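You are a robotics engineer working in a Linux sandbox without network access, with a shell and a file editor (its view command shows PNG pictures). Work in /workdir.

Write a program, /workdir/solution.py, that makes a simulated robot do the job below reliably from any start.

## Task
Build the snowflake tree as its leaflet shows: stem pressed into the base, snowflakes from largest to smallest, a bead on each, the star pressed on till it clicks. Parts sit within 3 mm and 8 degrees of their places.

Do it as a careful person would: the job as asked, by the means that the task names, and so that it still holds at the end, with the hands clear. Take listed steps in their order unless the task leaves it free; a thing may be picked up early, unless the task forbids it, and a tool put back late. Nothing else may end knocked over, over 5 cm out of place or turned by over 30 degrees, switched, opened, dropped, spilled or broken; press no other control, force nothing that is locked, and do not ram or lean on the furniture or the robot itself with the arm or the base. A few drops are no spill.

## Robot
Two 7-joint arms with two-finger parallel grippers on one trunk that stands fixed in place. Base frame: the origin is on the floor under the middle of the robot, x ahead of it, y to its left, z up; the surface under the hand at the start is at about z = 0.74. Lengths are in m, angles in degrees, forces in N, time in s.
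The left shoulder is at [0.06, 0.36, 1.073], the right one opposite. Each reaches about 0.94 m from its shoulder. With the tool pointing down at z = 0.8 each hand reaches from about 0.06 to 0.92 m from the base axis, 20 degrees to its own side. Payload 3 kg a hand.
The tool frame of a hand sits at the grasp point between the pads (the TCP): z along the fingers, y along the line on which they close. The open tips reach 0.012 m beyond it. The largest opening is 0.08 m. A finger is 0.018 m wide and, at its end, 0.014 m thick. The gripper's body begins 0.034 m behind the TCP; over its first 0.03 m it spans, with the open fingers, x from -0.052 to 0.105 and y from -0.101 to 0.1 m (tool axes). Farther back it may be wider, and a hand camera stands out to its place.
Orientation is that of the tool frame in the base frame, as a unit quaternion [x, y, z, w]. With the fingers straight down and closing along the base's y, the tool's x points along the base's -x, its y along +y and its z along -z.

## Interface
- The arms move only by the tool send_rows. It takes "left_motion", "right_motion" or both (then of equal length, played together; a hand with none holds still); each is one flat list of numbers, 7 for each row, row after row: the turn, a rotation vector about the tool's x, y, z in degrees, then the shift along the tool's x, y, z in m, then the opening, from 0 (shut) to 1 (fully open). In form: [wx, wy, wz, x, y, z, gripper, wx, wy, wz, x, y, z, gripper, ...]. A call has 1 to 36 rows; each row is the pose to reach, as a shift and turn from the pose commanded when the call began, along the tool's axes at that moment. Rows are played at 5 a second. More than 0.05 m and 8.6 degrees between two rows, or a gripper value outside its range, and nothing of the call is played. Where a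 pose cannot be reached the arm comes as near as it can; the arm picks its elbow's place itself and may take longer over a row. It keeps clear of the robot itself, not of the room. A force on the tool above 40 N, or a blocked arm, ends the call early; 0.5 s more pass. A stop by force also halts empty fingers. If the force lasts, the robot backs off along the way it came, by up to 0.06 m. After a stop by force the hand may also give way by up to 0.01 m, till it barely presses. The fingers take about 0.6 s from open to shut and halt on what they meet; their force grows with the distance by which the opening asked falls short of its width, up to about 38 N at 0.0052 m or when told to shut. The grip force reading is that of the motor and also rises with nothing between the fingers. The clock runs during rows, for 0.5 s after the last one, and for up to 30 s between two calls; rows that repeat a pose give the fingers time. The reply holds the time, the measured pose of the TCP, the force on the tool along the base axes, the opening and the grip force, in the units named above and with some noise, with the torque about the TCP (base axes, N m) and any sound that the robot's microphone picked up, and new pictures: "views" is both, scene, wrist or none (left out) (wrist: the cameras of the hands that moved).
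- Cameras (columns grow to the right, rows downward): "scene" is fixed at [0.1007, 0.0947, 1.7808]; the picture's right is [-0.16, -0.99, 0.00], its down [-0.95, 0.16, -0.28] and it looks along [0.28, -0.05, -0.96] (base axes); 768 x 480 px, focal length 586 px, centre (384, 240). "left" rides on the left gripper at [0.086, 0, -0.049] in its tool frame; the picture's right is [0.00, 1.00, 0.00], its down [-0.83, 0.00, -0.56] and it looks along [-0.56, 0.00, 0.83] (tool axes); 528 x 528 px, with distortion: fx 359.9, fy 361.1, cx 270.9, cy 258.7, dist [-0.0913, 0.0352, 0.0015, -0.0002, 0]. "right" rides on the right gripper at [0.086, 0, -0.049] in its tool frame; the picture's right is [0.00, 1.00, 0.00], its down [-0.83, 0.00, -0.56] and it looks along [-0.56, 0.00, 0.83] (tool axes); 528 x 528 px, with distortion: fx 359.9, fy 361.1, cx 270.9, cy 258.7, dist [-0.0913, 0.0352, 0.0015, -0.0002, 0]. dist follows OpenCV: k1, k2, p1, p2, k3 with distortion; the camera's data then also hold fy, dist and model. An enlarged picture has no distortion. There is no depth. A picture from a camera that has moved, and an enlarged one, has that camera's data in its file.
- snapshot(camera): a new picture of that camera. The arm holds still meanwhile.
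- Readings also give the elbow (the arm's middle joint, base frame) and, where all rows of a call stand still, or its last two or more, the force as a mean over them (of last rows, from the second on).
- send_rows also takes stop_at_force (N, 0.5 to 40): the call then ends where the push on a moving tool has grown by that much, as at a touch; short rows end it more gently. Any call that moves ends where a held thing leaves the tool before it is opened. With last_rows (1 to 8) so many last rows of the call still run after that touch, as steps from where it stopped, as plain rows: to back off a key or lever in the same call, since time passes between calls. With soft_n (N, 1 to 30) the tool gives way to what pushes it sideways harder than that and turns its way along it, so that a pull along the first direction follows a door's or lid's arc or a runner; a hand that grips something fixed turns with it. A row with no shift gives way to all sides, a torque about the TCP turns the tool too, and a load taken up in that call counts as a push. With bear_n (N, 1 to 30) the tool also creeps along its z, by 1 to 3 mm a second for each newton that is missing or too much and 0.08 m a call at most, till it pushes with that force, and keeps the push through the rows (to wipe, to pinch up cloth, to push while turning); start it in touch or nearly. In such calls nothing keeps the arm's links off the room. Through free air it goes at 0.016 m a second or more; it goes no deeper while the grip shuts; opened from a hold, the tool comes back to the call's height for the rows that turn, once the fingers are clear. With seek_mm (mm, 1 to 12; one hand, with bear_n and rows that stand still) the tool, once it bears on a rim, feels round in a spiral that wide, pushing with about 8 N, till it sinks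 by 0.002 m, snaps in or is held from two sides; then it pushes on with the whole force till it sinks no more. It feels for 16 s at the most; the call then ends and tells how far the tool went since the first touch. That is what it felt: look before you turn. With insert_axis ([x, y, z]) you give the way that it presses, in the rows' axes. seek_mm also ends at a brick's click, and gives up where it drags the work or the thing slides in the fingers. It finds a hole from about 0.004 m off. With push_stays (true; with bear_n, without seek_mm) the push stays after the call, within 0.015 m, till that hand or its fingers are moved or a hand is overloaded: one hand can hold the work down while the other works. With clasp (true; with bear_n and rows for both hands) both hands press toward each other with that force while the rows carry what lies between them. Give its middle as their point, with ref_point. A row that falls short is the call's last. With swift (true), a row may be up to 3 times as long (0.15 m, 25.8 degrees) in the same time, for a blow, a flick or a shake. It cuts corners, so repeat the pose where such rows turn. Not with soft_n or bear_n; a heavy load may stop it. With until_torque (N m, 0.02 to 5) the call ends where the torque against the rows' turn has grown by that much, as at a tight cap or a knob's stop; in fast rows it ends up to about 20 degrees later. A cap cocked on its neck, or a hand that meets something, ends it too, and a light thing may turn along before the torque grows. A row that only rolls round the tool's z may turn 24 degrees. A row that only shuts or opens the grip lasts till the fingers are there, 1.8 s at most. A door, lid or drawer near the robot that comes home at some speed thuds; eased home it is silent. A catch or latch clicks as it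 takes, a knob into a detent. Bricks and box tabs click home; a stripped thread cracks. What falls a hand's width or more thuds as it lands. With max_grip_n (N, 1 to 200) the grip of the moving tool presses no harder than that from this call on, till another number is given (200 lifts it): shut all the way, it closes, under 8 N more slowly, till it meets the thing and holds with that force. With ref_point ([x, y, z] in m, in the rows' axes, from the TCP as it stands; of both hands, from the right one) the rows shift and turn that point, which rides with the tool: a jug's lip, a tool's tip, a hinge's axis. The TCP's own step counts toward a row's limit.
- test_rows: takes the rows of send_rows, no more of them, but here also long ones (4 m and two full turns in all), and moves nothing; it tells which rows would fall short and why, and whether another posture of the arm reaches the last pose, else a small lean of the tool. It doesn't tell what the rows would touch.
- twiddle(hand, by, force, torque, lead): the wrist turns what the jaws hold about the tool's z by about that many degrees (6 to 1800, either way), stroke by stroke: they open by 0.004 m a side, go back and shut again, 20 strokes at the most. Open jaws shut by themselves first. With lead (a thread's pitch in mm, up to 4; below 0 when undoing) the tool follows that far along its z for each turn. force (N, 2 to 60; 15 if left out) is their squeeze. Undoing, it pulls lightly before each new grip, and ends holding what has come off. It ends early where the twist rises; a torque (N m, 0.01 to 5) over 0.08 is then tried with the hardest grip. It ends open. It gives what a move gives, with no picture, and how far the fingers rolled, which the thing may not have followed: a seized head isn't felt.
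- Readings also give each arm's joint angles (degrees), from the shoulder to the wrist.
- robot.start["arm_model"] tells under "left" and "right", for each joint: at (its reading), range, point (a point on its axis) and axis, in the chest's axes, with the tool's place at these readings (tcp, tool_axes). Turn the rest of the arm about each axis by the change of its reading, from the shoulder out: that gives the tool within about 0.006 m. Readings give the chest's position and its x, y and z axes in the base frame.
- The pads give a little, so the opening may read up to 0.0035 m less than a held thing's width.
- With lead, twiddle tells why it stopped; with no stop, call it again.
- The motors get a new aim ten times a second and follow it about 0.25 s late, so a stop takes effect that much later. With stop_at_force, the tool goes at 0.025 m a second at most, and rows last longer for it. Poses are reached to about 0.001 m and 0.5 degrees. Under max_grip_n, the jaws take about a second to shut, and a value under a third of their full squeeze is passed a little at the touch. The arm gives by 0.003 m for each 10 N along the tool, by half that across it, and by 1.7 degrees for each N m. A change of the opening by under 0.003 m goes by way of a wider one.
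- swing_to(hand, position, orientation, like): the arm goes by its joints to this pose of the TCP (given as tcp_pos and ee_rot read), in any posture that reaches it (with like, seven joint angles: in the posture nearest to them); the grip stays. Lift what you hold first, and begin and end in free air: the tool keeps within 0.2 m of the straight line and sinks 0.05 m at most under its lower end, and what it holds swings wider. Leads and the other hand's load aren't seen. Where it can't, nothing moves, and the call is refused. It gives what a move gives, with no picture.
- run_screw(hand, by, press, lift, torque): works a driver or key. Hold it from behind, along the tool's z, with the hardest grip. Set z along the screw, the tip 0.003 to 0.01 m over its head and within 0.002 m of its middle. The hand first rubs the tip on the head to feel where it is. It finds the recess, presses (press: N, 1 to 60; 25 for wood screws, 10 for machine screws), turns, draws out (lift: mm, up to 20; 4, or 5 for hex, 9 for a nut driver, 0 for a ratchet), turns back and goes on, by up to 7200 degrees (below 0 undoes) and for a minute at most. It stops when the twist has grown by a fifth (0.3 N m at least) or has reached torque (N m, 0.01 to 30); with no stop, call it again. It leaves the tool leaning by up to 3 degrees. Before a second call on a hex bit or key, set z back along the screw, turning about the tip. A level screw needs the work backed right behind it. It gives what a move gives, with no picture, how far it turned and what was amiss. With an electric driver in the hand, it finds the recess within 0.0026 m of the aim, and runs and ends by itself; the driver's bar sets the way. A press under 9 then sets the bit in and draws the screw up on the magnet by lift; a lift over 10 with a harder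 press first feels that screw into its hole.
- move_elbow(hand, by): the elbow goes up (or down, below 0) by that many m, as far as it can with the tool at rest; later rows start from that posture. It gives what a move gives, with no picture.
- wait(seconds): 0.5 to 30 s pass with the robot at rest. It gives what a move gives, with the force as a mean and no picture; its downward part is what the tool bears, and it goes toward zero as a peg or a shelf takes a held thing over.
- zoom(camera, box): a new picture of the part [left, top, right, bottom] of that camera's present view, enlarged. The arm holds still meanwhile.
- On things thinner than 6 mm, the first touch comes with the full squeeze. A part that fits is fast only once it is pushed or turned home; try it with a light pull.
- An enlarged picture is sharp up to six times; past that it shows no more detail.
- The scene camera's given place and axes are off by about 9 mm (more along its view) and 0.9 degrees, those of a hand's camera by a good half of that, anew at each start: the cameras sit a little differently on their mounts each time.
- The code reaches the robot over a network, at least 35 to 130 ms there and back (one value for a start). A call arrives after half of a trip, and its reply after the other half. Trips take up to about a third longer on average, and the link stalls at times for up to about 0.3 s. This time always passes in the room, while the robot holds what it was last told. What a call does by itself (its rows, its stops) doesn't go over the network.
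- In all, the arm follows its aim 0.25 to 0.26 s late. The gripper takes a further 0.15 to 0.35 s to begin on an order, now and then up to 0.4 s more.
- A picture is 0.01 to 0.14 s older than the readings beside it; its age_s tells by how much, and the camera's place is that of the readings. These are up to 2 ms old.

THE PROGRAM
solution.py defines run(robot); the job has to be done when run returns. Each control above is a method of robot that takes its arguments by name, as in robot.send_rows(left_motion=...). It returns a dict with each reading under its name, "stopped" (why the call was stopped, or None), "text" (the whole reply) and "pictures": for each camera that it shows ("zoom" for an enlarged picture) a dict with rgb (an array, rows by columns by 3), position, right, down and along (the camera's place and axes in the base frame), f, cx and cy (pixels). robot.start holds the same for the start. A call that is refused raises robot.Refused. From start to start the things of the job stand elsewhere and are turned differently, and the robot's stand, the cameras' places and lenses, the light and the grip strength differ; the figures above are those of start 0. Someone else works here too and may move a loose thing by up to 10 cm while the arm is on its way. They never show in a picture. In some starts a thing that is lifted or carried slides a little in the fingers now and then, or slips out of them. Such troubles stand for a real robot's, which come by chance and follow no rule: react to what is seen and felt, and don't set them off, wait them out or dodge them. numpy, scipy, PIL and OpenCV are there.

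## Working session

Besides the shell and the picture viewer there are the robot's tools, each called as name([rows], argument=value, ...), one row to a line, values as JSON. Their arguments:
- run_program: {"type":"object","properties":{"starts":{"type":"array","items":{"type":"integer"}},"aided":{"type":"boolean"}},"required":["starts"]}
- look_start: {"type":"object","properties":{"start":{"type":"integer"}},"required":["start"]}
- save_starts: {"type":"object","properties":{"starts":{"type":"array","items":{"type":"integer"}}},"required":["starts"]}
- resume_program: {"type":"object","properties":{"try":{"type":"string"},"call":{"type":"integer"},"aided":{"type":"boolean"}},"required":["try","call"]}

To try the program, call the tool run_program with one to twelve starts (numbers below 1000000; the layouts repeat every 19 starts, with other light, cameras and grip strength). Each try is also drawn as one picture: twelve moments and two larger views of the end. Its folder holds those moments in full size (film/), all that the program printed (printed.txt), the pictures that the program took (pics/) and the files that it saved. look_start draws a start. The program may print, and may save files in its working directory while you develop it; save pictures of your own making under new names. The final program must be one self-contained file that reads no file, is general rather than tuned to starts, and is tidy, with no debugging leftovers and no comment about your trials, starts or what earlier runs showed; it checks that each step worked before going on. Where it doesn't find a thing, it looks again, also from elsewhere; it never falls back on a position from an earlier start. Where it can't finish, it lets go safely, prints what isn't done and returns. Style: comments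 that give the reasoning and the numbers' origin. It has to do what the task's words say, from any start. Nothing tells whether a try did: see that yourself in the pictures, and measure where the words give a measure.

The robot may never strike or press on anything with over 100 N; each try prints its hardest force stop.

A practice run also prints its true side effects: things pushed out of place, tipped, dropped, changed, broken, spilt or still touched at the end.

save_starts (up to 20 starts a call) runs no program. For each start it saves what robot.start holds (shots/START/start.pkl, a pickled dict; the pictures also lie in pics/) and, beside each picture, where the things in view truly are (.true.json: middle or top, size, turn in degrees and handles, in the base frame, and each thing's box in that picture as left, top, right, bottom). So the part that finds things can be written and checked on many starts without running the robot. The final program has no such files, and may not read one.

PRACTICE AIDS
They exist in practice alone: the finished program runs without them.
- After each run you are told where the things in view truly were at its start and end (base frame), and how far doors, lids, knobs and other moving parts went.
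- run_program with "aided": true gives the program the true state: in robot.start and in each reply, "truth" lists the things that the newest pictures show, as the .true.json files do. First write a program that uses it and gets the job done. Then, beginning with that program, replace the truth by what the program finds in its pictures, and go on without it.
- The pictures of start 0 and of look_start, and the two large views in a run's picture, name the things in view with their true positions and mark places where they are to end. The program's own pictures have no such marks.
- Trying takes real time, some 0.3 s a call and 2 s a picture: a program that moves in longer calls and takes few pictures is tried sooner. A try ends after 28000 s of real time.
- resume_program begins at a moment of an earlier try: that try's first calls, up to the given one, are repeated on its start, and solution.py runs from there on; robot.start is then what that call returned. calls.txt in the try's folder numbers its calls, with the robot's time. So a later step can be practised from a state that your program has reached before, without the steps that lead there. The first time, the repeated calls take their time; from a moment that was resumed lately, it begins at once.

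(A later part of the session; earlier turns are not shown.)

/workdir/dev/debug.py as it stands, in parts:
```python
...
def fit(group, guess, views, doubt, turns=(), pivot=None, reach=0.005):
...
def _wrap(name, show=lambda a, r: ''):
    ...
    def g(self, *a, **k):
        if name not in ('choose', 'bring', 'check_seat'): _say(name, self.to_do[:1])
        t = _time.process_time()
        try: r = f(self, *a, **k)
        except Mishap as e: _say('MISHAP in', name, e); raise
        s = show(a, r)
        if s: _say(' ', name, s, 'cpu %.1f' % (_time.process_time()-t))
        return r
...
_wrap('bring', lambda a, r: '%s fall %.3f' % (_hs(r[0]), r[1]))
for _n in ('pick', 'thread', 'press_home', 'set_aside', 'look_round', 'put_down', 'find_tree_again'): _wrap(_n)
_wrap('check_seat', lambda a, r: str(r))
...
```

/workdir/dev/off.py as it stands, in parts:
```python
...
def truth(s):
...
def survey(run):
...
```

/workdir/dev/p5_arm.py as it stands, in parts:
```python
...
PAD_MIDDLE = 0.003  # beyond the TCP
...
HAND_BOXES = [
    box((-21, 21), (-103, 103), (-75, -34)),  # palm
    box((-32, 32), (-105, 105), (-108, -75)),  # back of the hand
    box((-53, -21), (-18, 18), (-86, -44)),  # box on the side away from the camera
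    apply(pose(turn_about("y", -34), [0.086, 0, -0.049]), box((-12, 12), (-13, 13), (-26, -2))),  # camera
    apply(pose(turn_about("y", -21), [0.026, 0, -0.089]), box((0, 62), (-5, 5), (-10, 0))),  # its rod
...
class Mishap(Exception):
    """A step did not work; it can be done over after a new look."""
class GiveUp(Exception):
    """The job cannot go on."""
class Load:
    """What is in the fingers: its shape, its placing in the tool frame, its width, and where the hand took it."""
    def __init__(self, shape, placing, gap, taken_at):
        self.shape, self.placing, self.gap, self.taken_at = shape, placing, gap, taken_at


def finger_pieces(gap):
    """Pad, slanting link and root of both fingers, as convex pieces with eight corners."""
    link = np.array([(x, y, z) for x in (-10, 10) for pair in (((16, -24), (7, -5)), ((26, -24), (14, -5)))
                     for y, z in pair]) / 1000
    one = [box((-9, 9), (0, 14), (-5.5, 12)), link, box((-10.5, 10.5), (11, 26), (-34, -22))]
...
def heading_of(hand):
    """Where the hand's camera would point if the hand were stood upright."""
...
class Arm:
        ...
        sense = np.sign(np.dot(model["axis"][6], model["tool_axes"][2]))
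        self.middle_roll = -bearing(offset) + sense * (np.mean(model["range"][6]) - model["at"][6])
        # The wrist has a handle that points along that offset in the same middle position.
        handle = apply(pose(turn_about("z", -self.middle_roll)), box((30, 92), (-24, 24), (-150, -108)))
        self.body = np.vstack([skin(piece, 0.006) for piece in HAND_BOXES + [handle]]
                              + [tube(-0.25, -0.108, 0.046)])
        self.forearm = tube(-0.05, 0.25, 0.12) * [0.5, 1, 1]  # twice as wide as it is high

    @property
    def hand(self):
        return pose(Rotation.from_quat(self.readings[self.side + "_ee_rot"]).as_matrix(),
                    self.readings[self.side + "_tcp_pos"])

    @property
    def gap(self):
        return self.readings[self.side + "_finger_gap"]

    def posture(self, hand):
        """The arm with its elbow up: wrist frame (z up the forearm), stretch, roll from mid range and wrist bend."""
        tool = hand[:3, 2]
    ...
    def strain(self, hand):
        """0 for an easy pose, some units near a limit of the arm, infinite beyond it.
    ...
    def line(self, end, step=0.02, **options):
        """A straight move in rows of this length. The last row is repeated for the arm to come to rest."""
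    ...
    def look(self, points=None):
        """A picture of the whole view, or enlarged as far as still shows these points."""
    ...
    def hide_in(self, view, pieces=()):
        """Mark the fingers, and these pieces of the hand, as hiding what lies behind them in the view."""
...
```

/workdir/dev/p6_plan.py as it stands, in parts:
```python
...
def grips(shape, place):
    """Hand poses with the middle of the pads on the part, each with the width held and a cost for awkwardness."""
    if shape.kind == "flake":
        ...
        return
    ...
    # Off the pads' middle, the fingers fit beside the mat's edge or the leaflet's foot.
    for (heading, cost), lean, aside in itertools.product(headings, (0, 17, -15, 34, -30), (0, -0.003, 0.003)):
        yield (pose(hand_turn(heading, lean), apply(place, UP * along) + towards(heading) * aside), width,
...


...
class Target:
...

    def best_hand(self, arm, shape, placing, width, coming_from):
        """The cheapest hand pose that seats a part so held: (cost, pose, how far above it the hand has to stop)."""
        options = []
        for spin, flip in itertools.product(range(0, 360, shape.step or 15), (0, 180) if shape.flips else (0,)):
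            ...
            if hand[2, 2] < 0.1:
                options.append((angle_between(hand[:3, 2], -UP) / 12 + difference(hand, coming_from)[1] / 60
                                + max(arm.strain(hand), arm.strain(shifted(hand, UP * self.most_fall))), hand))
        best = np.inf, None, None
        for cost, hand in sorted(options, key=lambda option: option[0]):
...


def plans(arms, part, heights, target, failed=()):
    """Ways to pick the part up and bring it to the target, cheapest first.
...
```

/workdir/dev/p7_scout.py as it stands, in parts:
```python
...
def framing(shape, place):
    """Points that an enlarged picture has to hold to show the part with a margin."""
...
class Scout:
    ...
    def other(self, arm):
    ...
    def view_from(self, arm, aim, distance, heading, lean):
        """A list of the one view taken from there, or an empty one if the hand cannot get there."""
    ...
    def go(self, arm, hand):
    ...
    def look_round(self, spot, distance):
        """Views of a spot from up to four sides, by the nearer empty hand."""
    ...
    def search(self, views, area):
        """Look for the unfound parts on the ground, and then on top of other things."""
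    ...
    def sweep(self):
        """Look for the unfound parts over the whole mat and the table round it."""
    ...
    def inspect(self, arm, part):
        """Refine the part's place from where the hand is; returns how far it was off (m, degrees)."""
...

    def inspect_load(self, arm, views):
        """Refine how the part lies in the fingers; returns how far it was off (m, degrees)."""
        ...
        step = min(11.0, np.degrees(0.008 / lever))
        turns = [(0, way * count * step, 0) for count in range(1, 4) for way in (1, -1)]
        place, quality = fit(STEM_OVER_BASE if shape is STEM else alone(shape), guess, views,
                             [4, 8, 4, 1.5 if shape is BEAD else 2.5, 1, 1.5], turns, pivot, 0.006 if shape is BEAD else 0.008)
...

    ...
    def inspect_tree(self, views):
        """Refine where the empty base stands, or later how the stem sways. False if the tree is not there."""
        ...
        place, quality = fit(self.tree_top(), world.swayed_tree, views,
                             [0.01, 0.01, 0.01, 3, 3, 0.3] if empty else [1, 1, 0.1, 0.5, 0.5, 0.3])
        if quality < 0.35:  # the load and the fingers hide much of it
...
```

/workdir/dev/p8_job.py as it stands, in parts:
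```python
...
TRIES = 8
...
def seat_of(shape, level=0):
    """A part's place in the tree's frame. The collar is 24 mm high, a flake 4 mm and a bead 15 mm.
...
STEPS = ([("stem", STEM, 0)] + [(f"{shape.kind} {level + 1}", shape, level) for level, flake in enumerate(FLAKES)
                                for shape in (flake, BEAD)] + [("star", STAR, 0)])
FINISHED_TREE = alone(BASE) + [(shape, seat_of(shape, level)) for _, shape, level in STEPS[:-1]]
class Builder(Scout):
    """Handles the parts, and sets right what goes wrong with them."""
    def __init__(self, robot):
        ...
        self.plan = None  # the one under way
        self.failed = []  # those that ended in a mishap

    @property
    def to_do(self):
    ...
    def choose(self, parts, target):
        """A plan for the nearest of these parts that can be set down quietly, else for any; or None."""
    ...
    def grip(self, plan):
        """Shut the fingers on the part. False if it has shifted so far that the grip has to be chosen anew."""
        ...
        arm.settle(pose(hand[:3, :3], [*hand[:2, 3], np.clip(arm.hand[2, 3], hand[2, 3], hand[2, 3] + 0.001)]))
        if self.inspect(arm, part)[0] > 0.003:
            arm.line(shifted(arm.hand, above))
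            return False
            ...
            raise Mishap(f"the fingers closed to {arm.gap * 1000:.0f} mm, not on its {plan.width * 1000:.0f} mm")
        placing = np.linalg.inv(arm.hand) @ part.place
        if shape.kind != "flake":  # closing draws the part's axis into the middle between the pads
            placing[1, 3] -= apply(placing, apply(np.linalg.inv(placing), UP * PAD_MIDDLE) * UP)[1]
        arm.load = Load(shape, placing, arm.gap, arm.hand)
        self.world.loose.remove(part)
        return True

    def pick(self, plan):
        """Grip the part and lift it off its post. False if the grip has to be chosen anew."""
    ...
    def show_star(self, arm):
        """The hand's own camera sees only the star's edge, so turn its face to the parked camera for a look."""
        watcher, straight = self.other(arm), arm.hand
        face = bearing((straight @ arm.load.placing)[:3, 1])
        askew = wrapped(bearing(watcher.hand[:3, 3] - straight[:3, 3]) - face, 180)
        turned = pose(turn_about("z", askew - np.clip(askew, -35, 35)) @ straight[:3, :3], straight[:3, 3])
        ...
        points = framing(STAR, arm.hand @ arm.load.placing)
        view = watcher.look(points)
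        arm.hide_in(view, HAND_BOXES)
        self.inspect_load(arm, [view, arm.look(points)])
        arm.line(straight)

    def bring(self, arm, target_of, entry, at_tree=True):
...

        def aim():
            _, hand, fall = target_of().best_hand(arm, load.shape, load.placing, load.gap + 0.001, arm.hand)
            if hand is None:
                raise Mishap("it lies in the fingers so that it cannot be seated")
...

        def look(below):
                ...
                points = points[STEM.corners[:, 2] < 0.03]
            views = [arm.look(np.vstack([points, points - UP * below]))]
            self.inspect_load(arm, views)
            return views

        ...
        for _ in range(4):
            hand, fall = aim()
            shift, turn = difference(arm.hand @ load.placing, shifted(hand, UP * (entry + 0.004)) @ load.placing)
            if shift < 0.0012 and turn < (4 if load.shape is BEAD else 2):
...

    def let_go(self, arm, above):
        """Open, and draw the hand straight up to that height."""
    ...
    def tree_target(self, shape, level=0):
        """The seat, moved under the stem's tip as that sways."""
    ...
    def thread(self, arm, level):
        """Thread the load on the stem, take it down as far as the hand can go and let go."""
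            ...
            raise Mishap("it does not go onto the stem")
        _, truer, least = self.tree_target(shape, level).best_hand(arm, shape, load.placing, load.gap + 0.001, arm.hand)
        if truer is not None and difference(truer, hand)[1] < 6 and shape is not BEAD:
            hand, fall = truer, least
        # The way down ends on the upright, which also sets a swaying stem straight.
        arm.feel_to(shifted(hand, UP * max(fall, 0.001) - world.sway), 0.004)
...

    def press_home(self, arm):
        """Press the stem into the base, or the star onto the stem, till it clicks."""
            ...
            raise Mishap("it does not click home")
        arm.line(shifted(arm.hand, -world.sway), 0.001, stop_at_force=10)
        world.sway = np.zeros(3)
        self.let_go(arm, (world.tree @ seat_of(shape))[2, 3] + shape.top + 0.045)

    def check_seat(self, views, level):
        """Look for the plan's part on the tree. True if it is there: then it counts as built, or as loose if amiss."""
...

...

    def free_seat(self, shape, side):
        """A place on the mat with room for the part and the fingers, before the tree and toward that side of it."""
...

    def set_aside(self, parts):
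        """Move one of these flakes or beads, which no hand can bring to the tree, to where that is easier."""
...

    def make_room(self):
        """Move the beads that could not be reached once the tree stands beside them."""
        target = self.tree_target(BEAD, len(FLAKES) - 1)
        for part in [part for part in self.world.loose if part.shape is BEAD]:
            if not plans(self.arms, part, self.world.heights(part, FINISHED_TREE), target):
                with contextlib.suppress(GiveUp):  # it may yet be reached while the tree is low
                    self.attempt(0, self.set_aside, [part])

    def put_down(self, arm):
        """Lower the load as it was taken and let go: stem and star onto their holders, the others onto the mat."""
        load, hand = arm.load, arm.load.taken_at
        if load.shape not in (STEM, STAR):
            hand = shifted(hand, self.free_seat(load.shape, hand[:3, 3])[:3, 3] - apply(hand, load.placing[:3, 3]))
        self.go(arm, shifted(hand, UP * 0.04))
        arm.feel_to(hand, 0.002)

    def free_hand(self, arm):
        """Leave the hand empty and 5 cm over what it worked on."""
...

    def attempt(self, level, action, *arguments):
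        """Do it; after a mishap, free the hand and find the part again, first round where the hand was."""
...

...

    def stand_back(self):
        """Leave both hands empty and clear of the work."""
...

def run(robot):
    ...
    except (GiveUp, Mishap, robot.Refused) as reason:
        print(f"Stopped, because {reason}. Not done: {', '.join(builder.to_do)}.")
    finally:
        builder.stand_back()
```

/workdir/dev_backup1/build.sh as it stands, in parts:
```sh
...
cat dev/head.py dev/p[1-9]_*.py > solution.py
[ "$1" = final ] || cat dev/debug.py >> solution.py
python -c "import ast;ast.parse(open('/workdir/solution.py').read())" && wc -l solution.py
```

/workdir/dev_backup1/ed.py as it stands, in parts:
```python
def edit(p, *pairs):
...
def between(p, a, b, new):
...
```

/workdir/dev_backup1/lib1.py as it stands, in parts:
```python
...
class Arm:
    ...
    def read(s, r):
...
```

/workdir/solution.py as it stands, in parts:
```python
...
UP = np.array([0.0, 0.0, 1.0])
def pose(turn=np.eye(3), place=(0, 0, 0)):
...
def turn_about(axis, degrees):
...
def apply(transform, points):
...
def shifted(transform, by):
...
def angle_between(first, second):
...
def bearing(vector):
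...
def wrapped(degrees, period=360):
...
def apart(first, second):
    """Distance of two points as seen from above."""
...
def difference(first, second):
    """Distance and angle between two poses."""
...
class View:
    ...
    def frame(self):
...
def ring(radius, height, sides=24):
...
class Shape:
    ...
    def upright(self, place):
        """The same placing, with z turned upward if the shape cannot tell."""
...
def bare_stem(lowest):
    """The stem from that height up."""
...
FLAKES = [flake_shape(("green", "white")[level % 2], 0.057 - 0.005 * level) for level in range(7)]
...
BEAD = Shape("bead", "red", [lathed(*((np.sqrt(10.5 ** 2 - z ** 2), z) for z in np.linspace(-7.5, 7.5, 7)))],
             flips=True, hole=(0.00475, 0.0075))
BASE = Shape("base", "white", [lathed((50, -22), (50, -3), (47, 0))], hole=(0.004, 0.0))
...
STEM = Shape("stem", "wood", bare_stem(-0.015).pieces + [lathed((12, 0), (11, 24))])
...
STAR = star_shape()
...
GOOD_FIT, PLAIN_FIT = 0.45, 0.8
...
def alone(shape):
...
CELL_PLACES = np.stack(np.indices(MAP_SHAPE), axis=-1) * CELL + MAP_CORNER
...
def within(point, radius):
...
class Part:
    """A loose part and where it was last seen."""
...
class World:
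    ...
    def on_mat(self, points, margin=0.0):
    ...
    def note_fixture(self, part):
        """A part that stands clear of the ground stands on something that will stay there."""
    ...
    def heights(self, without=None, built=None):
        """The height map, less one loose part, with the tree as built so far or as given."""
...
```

View /tmp/a.png

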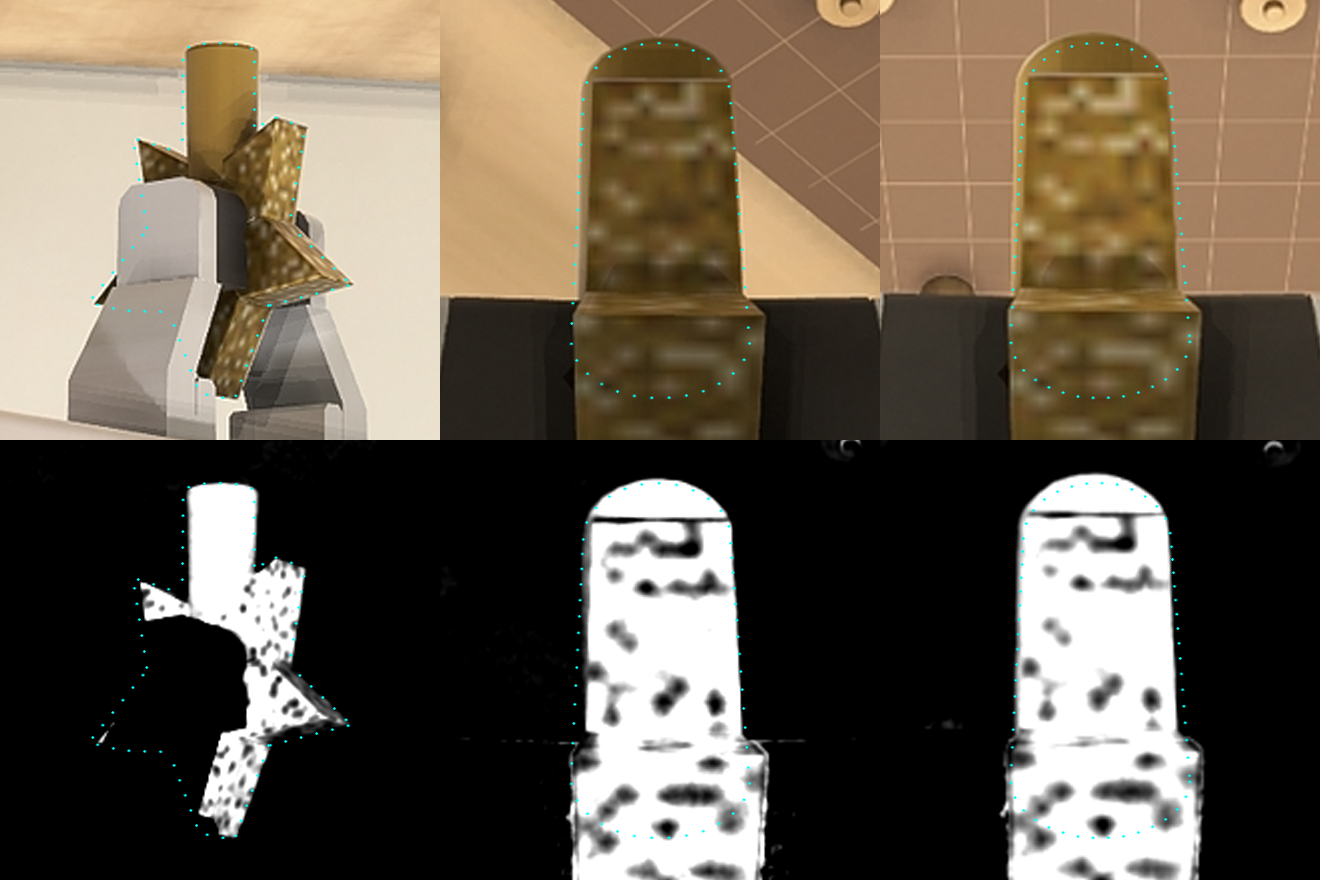

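```bash
cd /workdir; cat > /tmp/e.py <<'EOF'
exec(open('dev/ed.py').read())
edit('p6_plan.py',
 ("(0, 17, -15, 34, -30), (0, -0.003, 0.003)","(0, 17, -15, 30, 40, -30), (0, -0.003, 0.003)"),
 ('''    def best_hand(self, arm, shape, placing, width, coming_from):
        """The cheapest hand pose that seats a part so held: (cost, pose, how far above it the hand has to stop)."""
''','''    def best_hand(self, arm, shape, placing, width, coming_from, cost_per_degree=0.017):
        """The cheapest hand pose that seats a part so held: (cost, pose, how far above it the hand has to stop)."""
'''),
 ("""                options.append((angle_between(hand[:3, 2], -UP) / 12 + difference(hand, coming_from)[1] / 60
                                + max(arm.strain(hand), arm.strain(shifted(hand, UP * self.most_fall))), hand))
""","""                strain = max(arm.strain(hand), arm.strain(shifted(hand, UP * (self.most_fall + 0.035))))
                options.append((strain + angle_between(hand[:3, 2], -UP) / 12
                                + cost_per_degree * difference(hand, coming_from)[1], hand))
"""),
)
edit('p5_arm.py',
 ('''        self.shape, self.placing, self.gap, self.taken_at = shape, placing, gap, taken_at
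''','''        self.shape, self.placing, self.gap, self.taken_at = shape, placing, gap, taken_at

    @property
    def held_point(self):
        """The point of the part's axis that is nearest to the middle of the pads, in the tool frame."""
        return apply(self.placing, apply(np.linalg.inv(self.placing), UP * PAD_MIDDLE) * UP)
'''))
edit('p7_scout.py',
 ('''    def inspect_load(self, arm, views):''','''    def is_still_there(self, arm, part):
        """A last look with the fingers round the part, where it is shaded and may be half hidden."""
        place, quality = fit(alone(part.shape), part.place, [arm.look(framing(part.shape, part.place))],
                             [1, 1, 3, 2, 2, 0.3])
        return quality > 0.2 and difference(place, part.place)[0] < 0.0035

    def watch(self, arm, points):
        """The parked camera's view of what this arm is doing."""
        view = self.other(arm).look(points)
        arm.hide_in(view, HAND_BOXES)
        return view

    def inspect_load(self, arm, views):'''),
 ("""        turns = [(0, way * count * step, 0) for count in range(1, 4) for way in (1, -1)]
""","""        turns = [np.multiply(axis, way * step) for axis in ((0, 1, 0), (0, 2, 0), (1, 0, 0), (0, 0, 1), (0, 3, 0))
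                 for way in (1, -1)]
"""),
 ("[1, 1, 0.1, 0.5, 0.5, 0.3])","[0.5, 0.5, 0.1, 0.5, 0.5, 0.8])"),
)
edit('p8_job.py',
 ('''    @property
    def to_do(self):
        return [name for name, _, _ in STEPS[max(len(self.world.built) - 1, 0):]]
''','''    @property
    def steps_left(self):
        return STEPS[max(len(self.world.built) - 1, 0):]
'''),
 ("""        self.failed = []  # those that ended in a mishap
""","""        self.failed = []  # those that ended in a mishap
        self.handy = []  # beads that can wait where they lie
"""),
 ("""        if self.inspect(arm, part)[0] > 0.003:
""","""        if not self.is_still_there(arm, part):
"""),
 ("""        placing = np.linalg.inv(arm.hand) @ part.place
        if shape.kind != "flake":  # closing draws the part's axis into the middle between the pads
            placing[1, 3] -= apply(placing, apply(np.linalg.inv(placing), UP * PAD_MIDDLE) * UP)[1]
        arm.load = Load(shape, placing, arm.gap, arm.hand)
""","""        arm.load = Load(shape, np.linalg.inv(arm.hand) @ part.place, arm.gap, arm.hand)
        if shape.kind != "flake":  # closing draws the part's axis into the middle between the pads
            arm.load.placing[1, 3] -= arm.load.held_point[1]
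"""),
 ("""        watcher, straight = self.other(arm), arm.hand
""","""        straight = arm.hand
"""),
 ("bearing(watcher.hand[:3, 3] - straight[:3, 3])","bearing(self.other(arm).hand[:3, 3] - straight[:3, 3])"),
 ("""        view = watcher.look(points)
        arm.hide_in(view, HAND_BOXES)
        self.inspect_load(arm, [view, arm.look(points)])
""","""        self.inspect_load(arm, [self.watch(arm, points), arm.look(points)])
"""),
 ("""        def aim():
            _, hand, fall = target_of().best_hand(arm, load.shape, load.placing, load.gap + 0.001, arm.hand)
""","""        def aim(**costs):
            _, hand, fall = target_of().best_hand(arm, load.shape, load.placing, load.gap + 0.001, arm.hand, **costs)
"""),
 ("""            views = [arm.look(np.vstack([points, points - UP * below]))]
""","""            points = np.vstack([points, points - UP * below])
            views = [arm.look(points)] + ([self.watch(arm, points)] if load.shape is STAR else [])
"""),
 ("""            hand, fall = aim()
            shift, turn""","""            hand, fall = aim(cost_per_degree=1)  # now that it is there, the hand keeps its heading if it can
            shift, turn"""),
 ("""        _, truer, least = self.tree_target(shape, level).best_hand(arm, shape, load.placing, load.gap + 0.001, arm.hand)
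        if truer is not None and difference(truer, hand)[1] < 6 and shape is not BEAD:
            hand, fall = truer, least
""",""),
 ("""        arm.line(shifted(arm.hand, -world.sway), 0.001, stop_at_force=10)
        world.sway = np.zeros(3)
        self.let_go(arm, (world.tree @ seat_of(shape))[2, 3] + shape.top + 0.045)
""","""        self.let_go_upright(arm)

    def let_go_upright(self, arm):
        \"\"\"Bring the held stem or star over the base's hole, and let go.\"\"\"
        world, load = self.world, arm.load
        off = (apply(arm.hand, load.held_point) - world.tree[:3, 3]) * [1, 1, 0]
        arm.line(shifted(arm.hand, -off), 0.001, stop_at_force=8)
        world.sway = np.zeros(3)
        self.let_go(arm, (world.tree @ seat_of(load.shape))[2, 3] + load.shape.top + 0.045)
"""),
)
between('p8_job.py','    def check_seat(','    def free_seat(','''    def check_seat(self, views):
        """Look for the next part on the tree. True if it is there: then it counts as built, or as loose if amiss."""
        world, (name, shape, level) = self.world, self.steps_left[0]
        seat = seat_of(shape, level)
        turns = [(0, 0, turn) for turn in (10, -10, 20, -20, 30) if shape.step]
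        group = alone(bare_stem(0.024) if shape is STEM else shape)
        place, quality = fit(group, world.swayed_tree @ seat, views, [3, 3, 8, 1.5, 1.5, 4], turns, reach=0.006)
        found = np.linalg.inv(world.swayed_tree @ seat) @ place
        if quality < GOOD_FIT or apart(found[:3, 3], (0, 0)) > 0.005 or found[2, 3] < -0.006:
            return False
        turn = wrapped(bearing(found[:3, 0]), shape.step) if shape.step else 0.0
        # The job allows 8 degrees; 2 of them are left for the fit's error.
        if self.plan.arm.clicked if shape in (STEM, STAR) else found[2, 3] < 0.006 and abs(turn) < 6:
            world.built.append((shape, seat @ pose(turn_about("z", turn))))
        else:
            print(f"{name}: it is on the tree, but not in its seat")
            world.loose.append(Part(self.plan.part.name, shape, place))
        return True

    def put_on(self):
        """One try at putting the next part on the tree."""
        world, (name, shape, level) = self.world, self.steps_left[0]
        if all(part.shape is not shape for part in world.loose):
            self.sweep()
        parts = [part for part in world.loose if part.shape is shape]
        if not parts:
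            raise GiveUp(f"{name} is not found")
        plan = self.choose(parts, self.tree_target(shape, level))
        if plan is None:
            self.set_aside(parts)
        elif self.pick(plan):
            arm = plan.arm
            arm.clicked = False
            if shape in (STEM, STAR):
                self.press_home(arm)
            else:
                self.thread(arm, level)
            points = np.vstack([framing(shape, world.tree @ seat_of(shape, level)),
                                apply(world.tree, ring(0.01, STEM.top))])
            views = [arm.look(points)] + ([self.watch(arm, points)] if shape is STAR else [])
            if not self.check_seat(views):
                raise Mishap("it is not seen in its seat")
            if shape is not STAR:
                self.inspect_tree(views)

    def straighten(self):
        """The stem's play in the base is 3 mm at the star. Measure it there; if need be, set the tree upright."""
        world, arm = self.world, self.plan.arm
        seat = world.tree @ seat_of(STAR)
        for _ in range(3):
            views = self.view_from(arm, seat[:3, 3], 0.22, bearing(-world.tree[:3, 0]), 15)
            place, quality = fit(alone(STAR), seat, views + [self.watch(arm, framing(STAR, seat))], [1, 1, 3, 3, 3, 1.5])
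            if quality < GOOD_FIT:
                raise GiveUp("the star is not seen on the finished tree")
            if apart(place[:3, 3], seat[:3, 3]) < 0.0018:
                return
            world.loose = [Part("star", STAR, place)]
            plan = self.choose(world.loose, self.tree_target(STAR))
            if plan and self.grip(plan):
                arm = plan.arm
                self.let_go_upright(arm)
        raise GiveUp("the tree does not stay upright")

    # ---- moving parts about, and setting mishaps right

''')
between('p8_job.py','    def make_room(','    def put_down(','''    def make_room(self):
        """Move the beads that could not be reached once the whole tree stands beside them."""
        world = self.world
        for _ in range(TRIES):
            target = self.tree_target(BEAD, len(FLAKES) - 1)
            beads = [part for part in world.loose if part.shape is BEAD and part not in self.handy]
            boxed_in = [part for part in beads if not plans(self.arms, part, world.heights(part, FINISHED_TREE), target)]
            self.handy += [part for part in beads if part not in boxed_in]
            if not boxed_in:
                return
            try:
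                self.attempt(self.set_aside, boxed_in)
            except GiveUp:  # no hand gets at them from here; their turn may come while the tree is low
                self.handy += boxed_in

''')
between('p8_job.py','    def attempt(','    def stand_back(','''    def attempt(self, action, *arguments):
        """Do it; after a mishap, free the hand and find the part again."""
        self.plan = None
        try:
            action(*arguments)
        except self.troubles as trouble:
            print(f"{self.plan.part.name if self.plan else 'planning'}: {trouble}")
            if self.plan:
                self.failed.append(self.plan)
                self.free_hand(self.plan.arm)
                with contextlib.suppress(*self.troubles):
                    self.find_again(self.plan.part, self.plan.arm)

    def find_again(self, part, arm):
        """Look round where the part lay or left the hand, which may be on the tree, and then everywhere."""
        world = self.world
        spot = part.place[:3, 3] if part in world.loose else arm.hand[:3, 3]
        world.loose = [other for other in world.loose if other is not part]
        self.unfound.append((part.name, part.shape))
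        views = self.look_round(spot, 0.30)
        if part.shape is self.steps_left[0][1] and apart(spot, world.tree[:3, 3]) < 0.1 and self.check_seat(views):
            self.unfound.pop()
        else:
            self.search(views, within(spot, 0.2))
            self.sweep()

    def build(self):
        self.survey()
        for step in STEPS:
            for _ in range(TRIES):
                if step in self.steps_left:
                    self.make_room()
                    self.attempt(self.put_on)
            if step in self.steps_left:
                raise GiveUp(f"{step[0]} would not go on")
        self.straighten()

''')
edit('p8_job.py',("""        print(f"Stopped, because {reason}. Not done: {', '.join(builder.to_do)}.")
""","""        left = ", ".join(name for name, _, _ in builder.steps_left) or "the last check"
        print(f"Stopped, because {reason}. Not done: {left}.")
"""))
s=open('dev/debug.py').read().replace("self.to_do[:1]","[n for n,_,_ in self.steps_left[:1]]").replace("'put_down', ","'put_down', 'straighten', ")
open('dev/debug.py','w').write(s)
EOF
python /tmp/e.py; dev/build.sh; grep -n "to_do" solution.py
cat > dev/t11.py <<'EOF'
# planner on all layouts, from the true places
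exec(open('/workdir/dev/off.py').read())
for f in ('p5_arm','p6_plan','p7_scout','p8_job'): exec(open(f'/workdir/dev/{f}.py').read())
import pickle
class Rob: Refused=KeyError
def hs(h): return '%s h%.0f t%.0f' % (h[:3,3].round(3), heading_of(h), angle_between(h[:3,2], -UP))
def make(s):
    rob=Rob(); rob.start=pickle.load(open(f'shots/{s}/start.pkl','rb')); B=Builder(rob); W=B.world; T=truth(s)
    nom={'huge green':(.535,.3,-90),'large white':(.54,-.255,-67),'large green':(.39,.29,-44),'medium white':(.4,-.25,-21),'medium green':(.55,.165,2),'small white':(.555,-.125,25),'small green':(.44,.17,48)}
    t=[t for t in T if t['name'][:-10] in nom][0]; o=np.array([*(np.array(t['centre'][:2])-nom[t['name'][:-10]][:2]),0])
    W.mat=pose(place=o+[.45,.02,.752]); W.ground=np.where(W.on_mat(CELL_PLACES),.752,.74).astype(np.float32)
    b=CELL_PLACES[...,0]-o[0]-.665; m=(b>0)&(abs(CELL_PLACES[...,1]-o[1]+.03)<.23); W.ground[m]=(.746+np.minimum(b*1.73,.265))[m]
    W.tree=pose(place=o+[.49,.02,.774]); W.built=alone(BASE)
    W.loose=[Part(f'flake {i+1}',FLAKES[i],pose(turn_about('z',v[2]),o+[v[0],v[1],.766])) for i,v in enumerate(nom.values())]
    W.loose+=[Part('stem',STEM,pose(place=o+[.45,-.13,.768])),Part('star',STAR,pose(turn_about('z',90),o+[.335,-.175,.788]))]
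    for p in W.loose: W.note_fixture(p)
    return B,W,T,o
if __name__=='__main__' and 't11' in sys.argv[0]:
  for s in map(int,sys.argv[1:]):
    B,W,T,o=make(s); out=[]
    for name,shape,level in STEPS:
        if shape is not BEAD:
            p=[p for p in W.loose if p.shape is shape][0]; r=plans(B.arms,p,W.heights(p),B.tree_target(shape,level)); W.loose.remove(p)
            out.append('%s%.0f/%.0f'%(r[0].arm.side[0],r[0].cost,r[0].fall*1e3) if r else 'NONE')
        W.built.append((shape,seat_of(shape,level)))
    print(s,o[:2].round(2),*out)
EOF
time python dev/t11.py $(seq 0 18)
```

```text
1836 solution.py
0 [0. 0.] r0/0 l1/65 r1/46 l2/27 r2/8 l0/0 r1/11 l1/0 r1/0
1 [ 0.2  -0.15] r0/0 l4/65 r1/46 r3/27 r1/8 l5/0 r1/11 r1/0 r0/0
2 [ 0.15 -0.05] r0/0 l1/65 r1/46 l1/27 r1/8 l0/0 r1/11 l0/0 r0/0
3 [0.25 0.  ] r3/0 l2/65 r3/46 l3/27 r4/8 l1/0 r6/11 l1/0 r3/0
4 [0.15 0.  ] r0/0 l1/65 r1/46 l1/27 r1/8 l0/0 r1/11 l0/0 r0/0
5 [0.05 0.  ] r0/0 l1/65 r1/46 l2/27 r1/8 l0/0 r1/11 l1/0 r1/0
6 [ 0.2  -0.05] r0/0 l3/65 r1/46 l3/27 r1/8 l1/0 r1/11 l0/0 r0/0
7 [ 0.2  -0.05] r0/0 l3/65 r1/46 l3/27 r1/8 l1/0 r1/11 l2/0 r0/0
8 [ 0.1 -0.1] r0/0 l1/65 r1/46 l1/27 r1/8 l0/0 r1/11 l0/0 r1/0
9 [ 0.2 -0.1] r0/0 l3/65 r1/46 l3/27 r1/8 l1/0 r1/11 l1/0 r0/0
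10 [0.1 0. ] r0/0 l1/65 r1/46 l1/27 r1/8 l0/0 r1/11 l0/0 r1/0
11 [ 0.15 -0.05] r0/0 l1/65 r1/46 l1/27 r1/8 l0/0 r1/11 l0/0 r0/0
12 [0.1  0.05] r0/0 l1/65 r1/46 l1/27 r1/8 l0/0 r1/11 l0/0 r0/0
13 [ 0.1  -0.15] r0/0 l1/65 r1/46 l1/27 r1/8 l1/0 r1/11 l0/0 r1/0
14 [ 0.05 -0.05] r0/0 l1/65 r1/46 l2/27 r1/8 l0/0 r1/11 l0/0 r1/0
15 [0. 0.] r0/0 l1/65 r1/46 l2/27 r2/8 l0/0 r1/11 l1/0 r1/0
16 [ 0.2 -0.1] r0/0 l3/65 r1/46 l3/27 r1/8 l1/0 r1/11 l1/0 r0/0
17 [0.1 0. ] r0/0 l1/65 r1/46 l1/27 r1/8 l0/0 r1/11 l0/0 r1/0
18 [0.   0.05] r0/0 l1/65 r2/46 l2/27 r2/8 l0/0 r1/11 l1/0 r1/0
real	0m35.983s
user	0m34.510s
sys	0m1.886s
```

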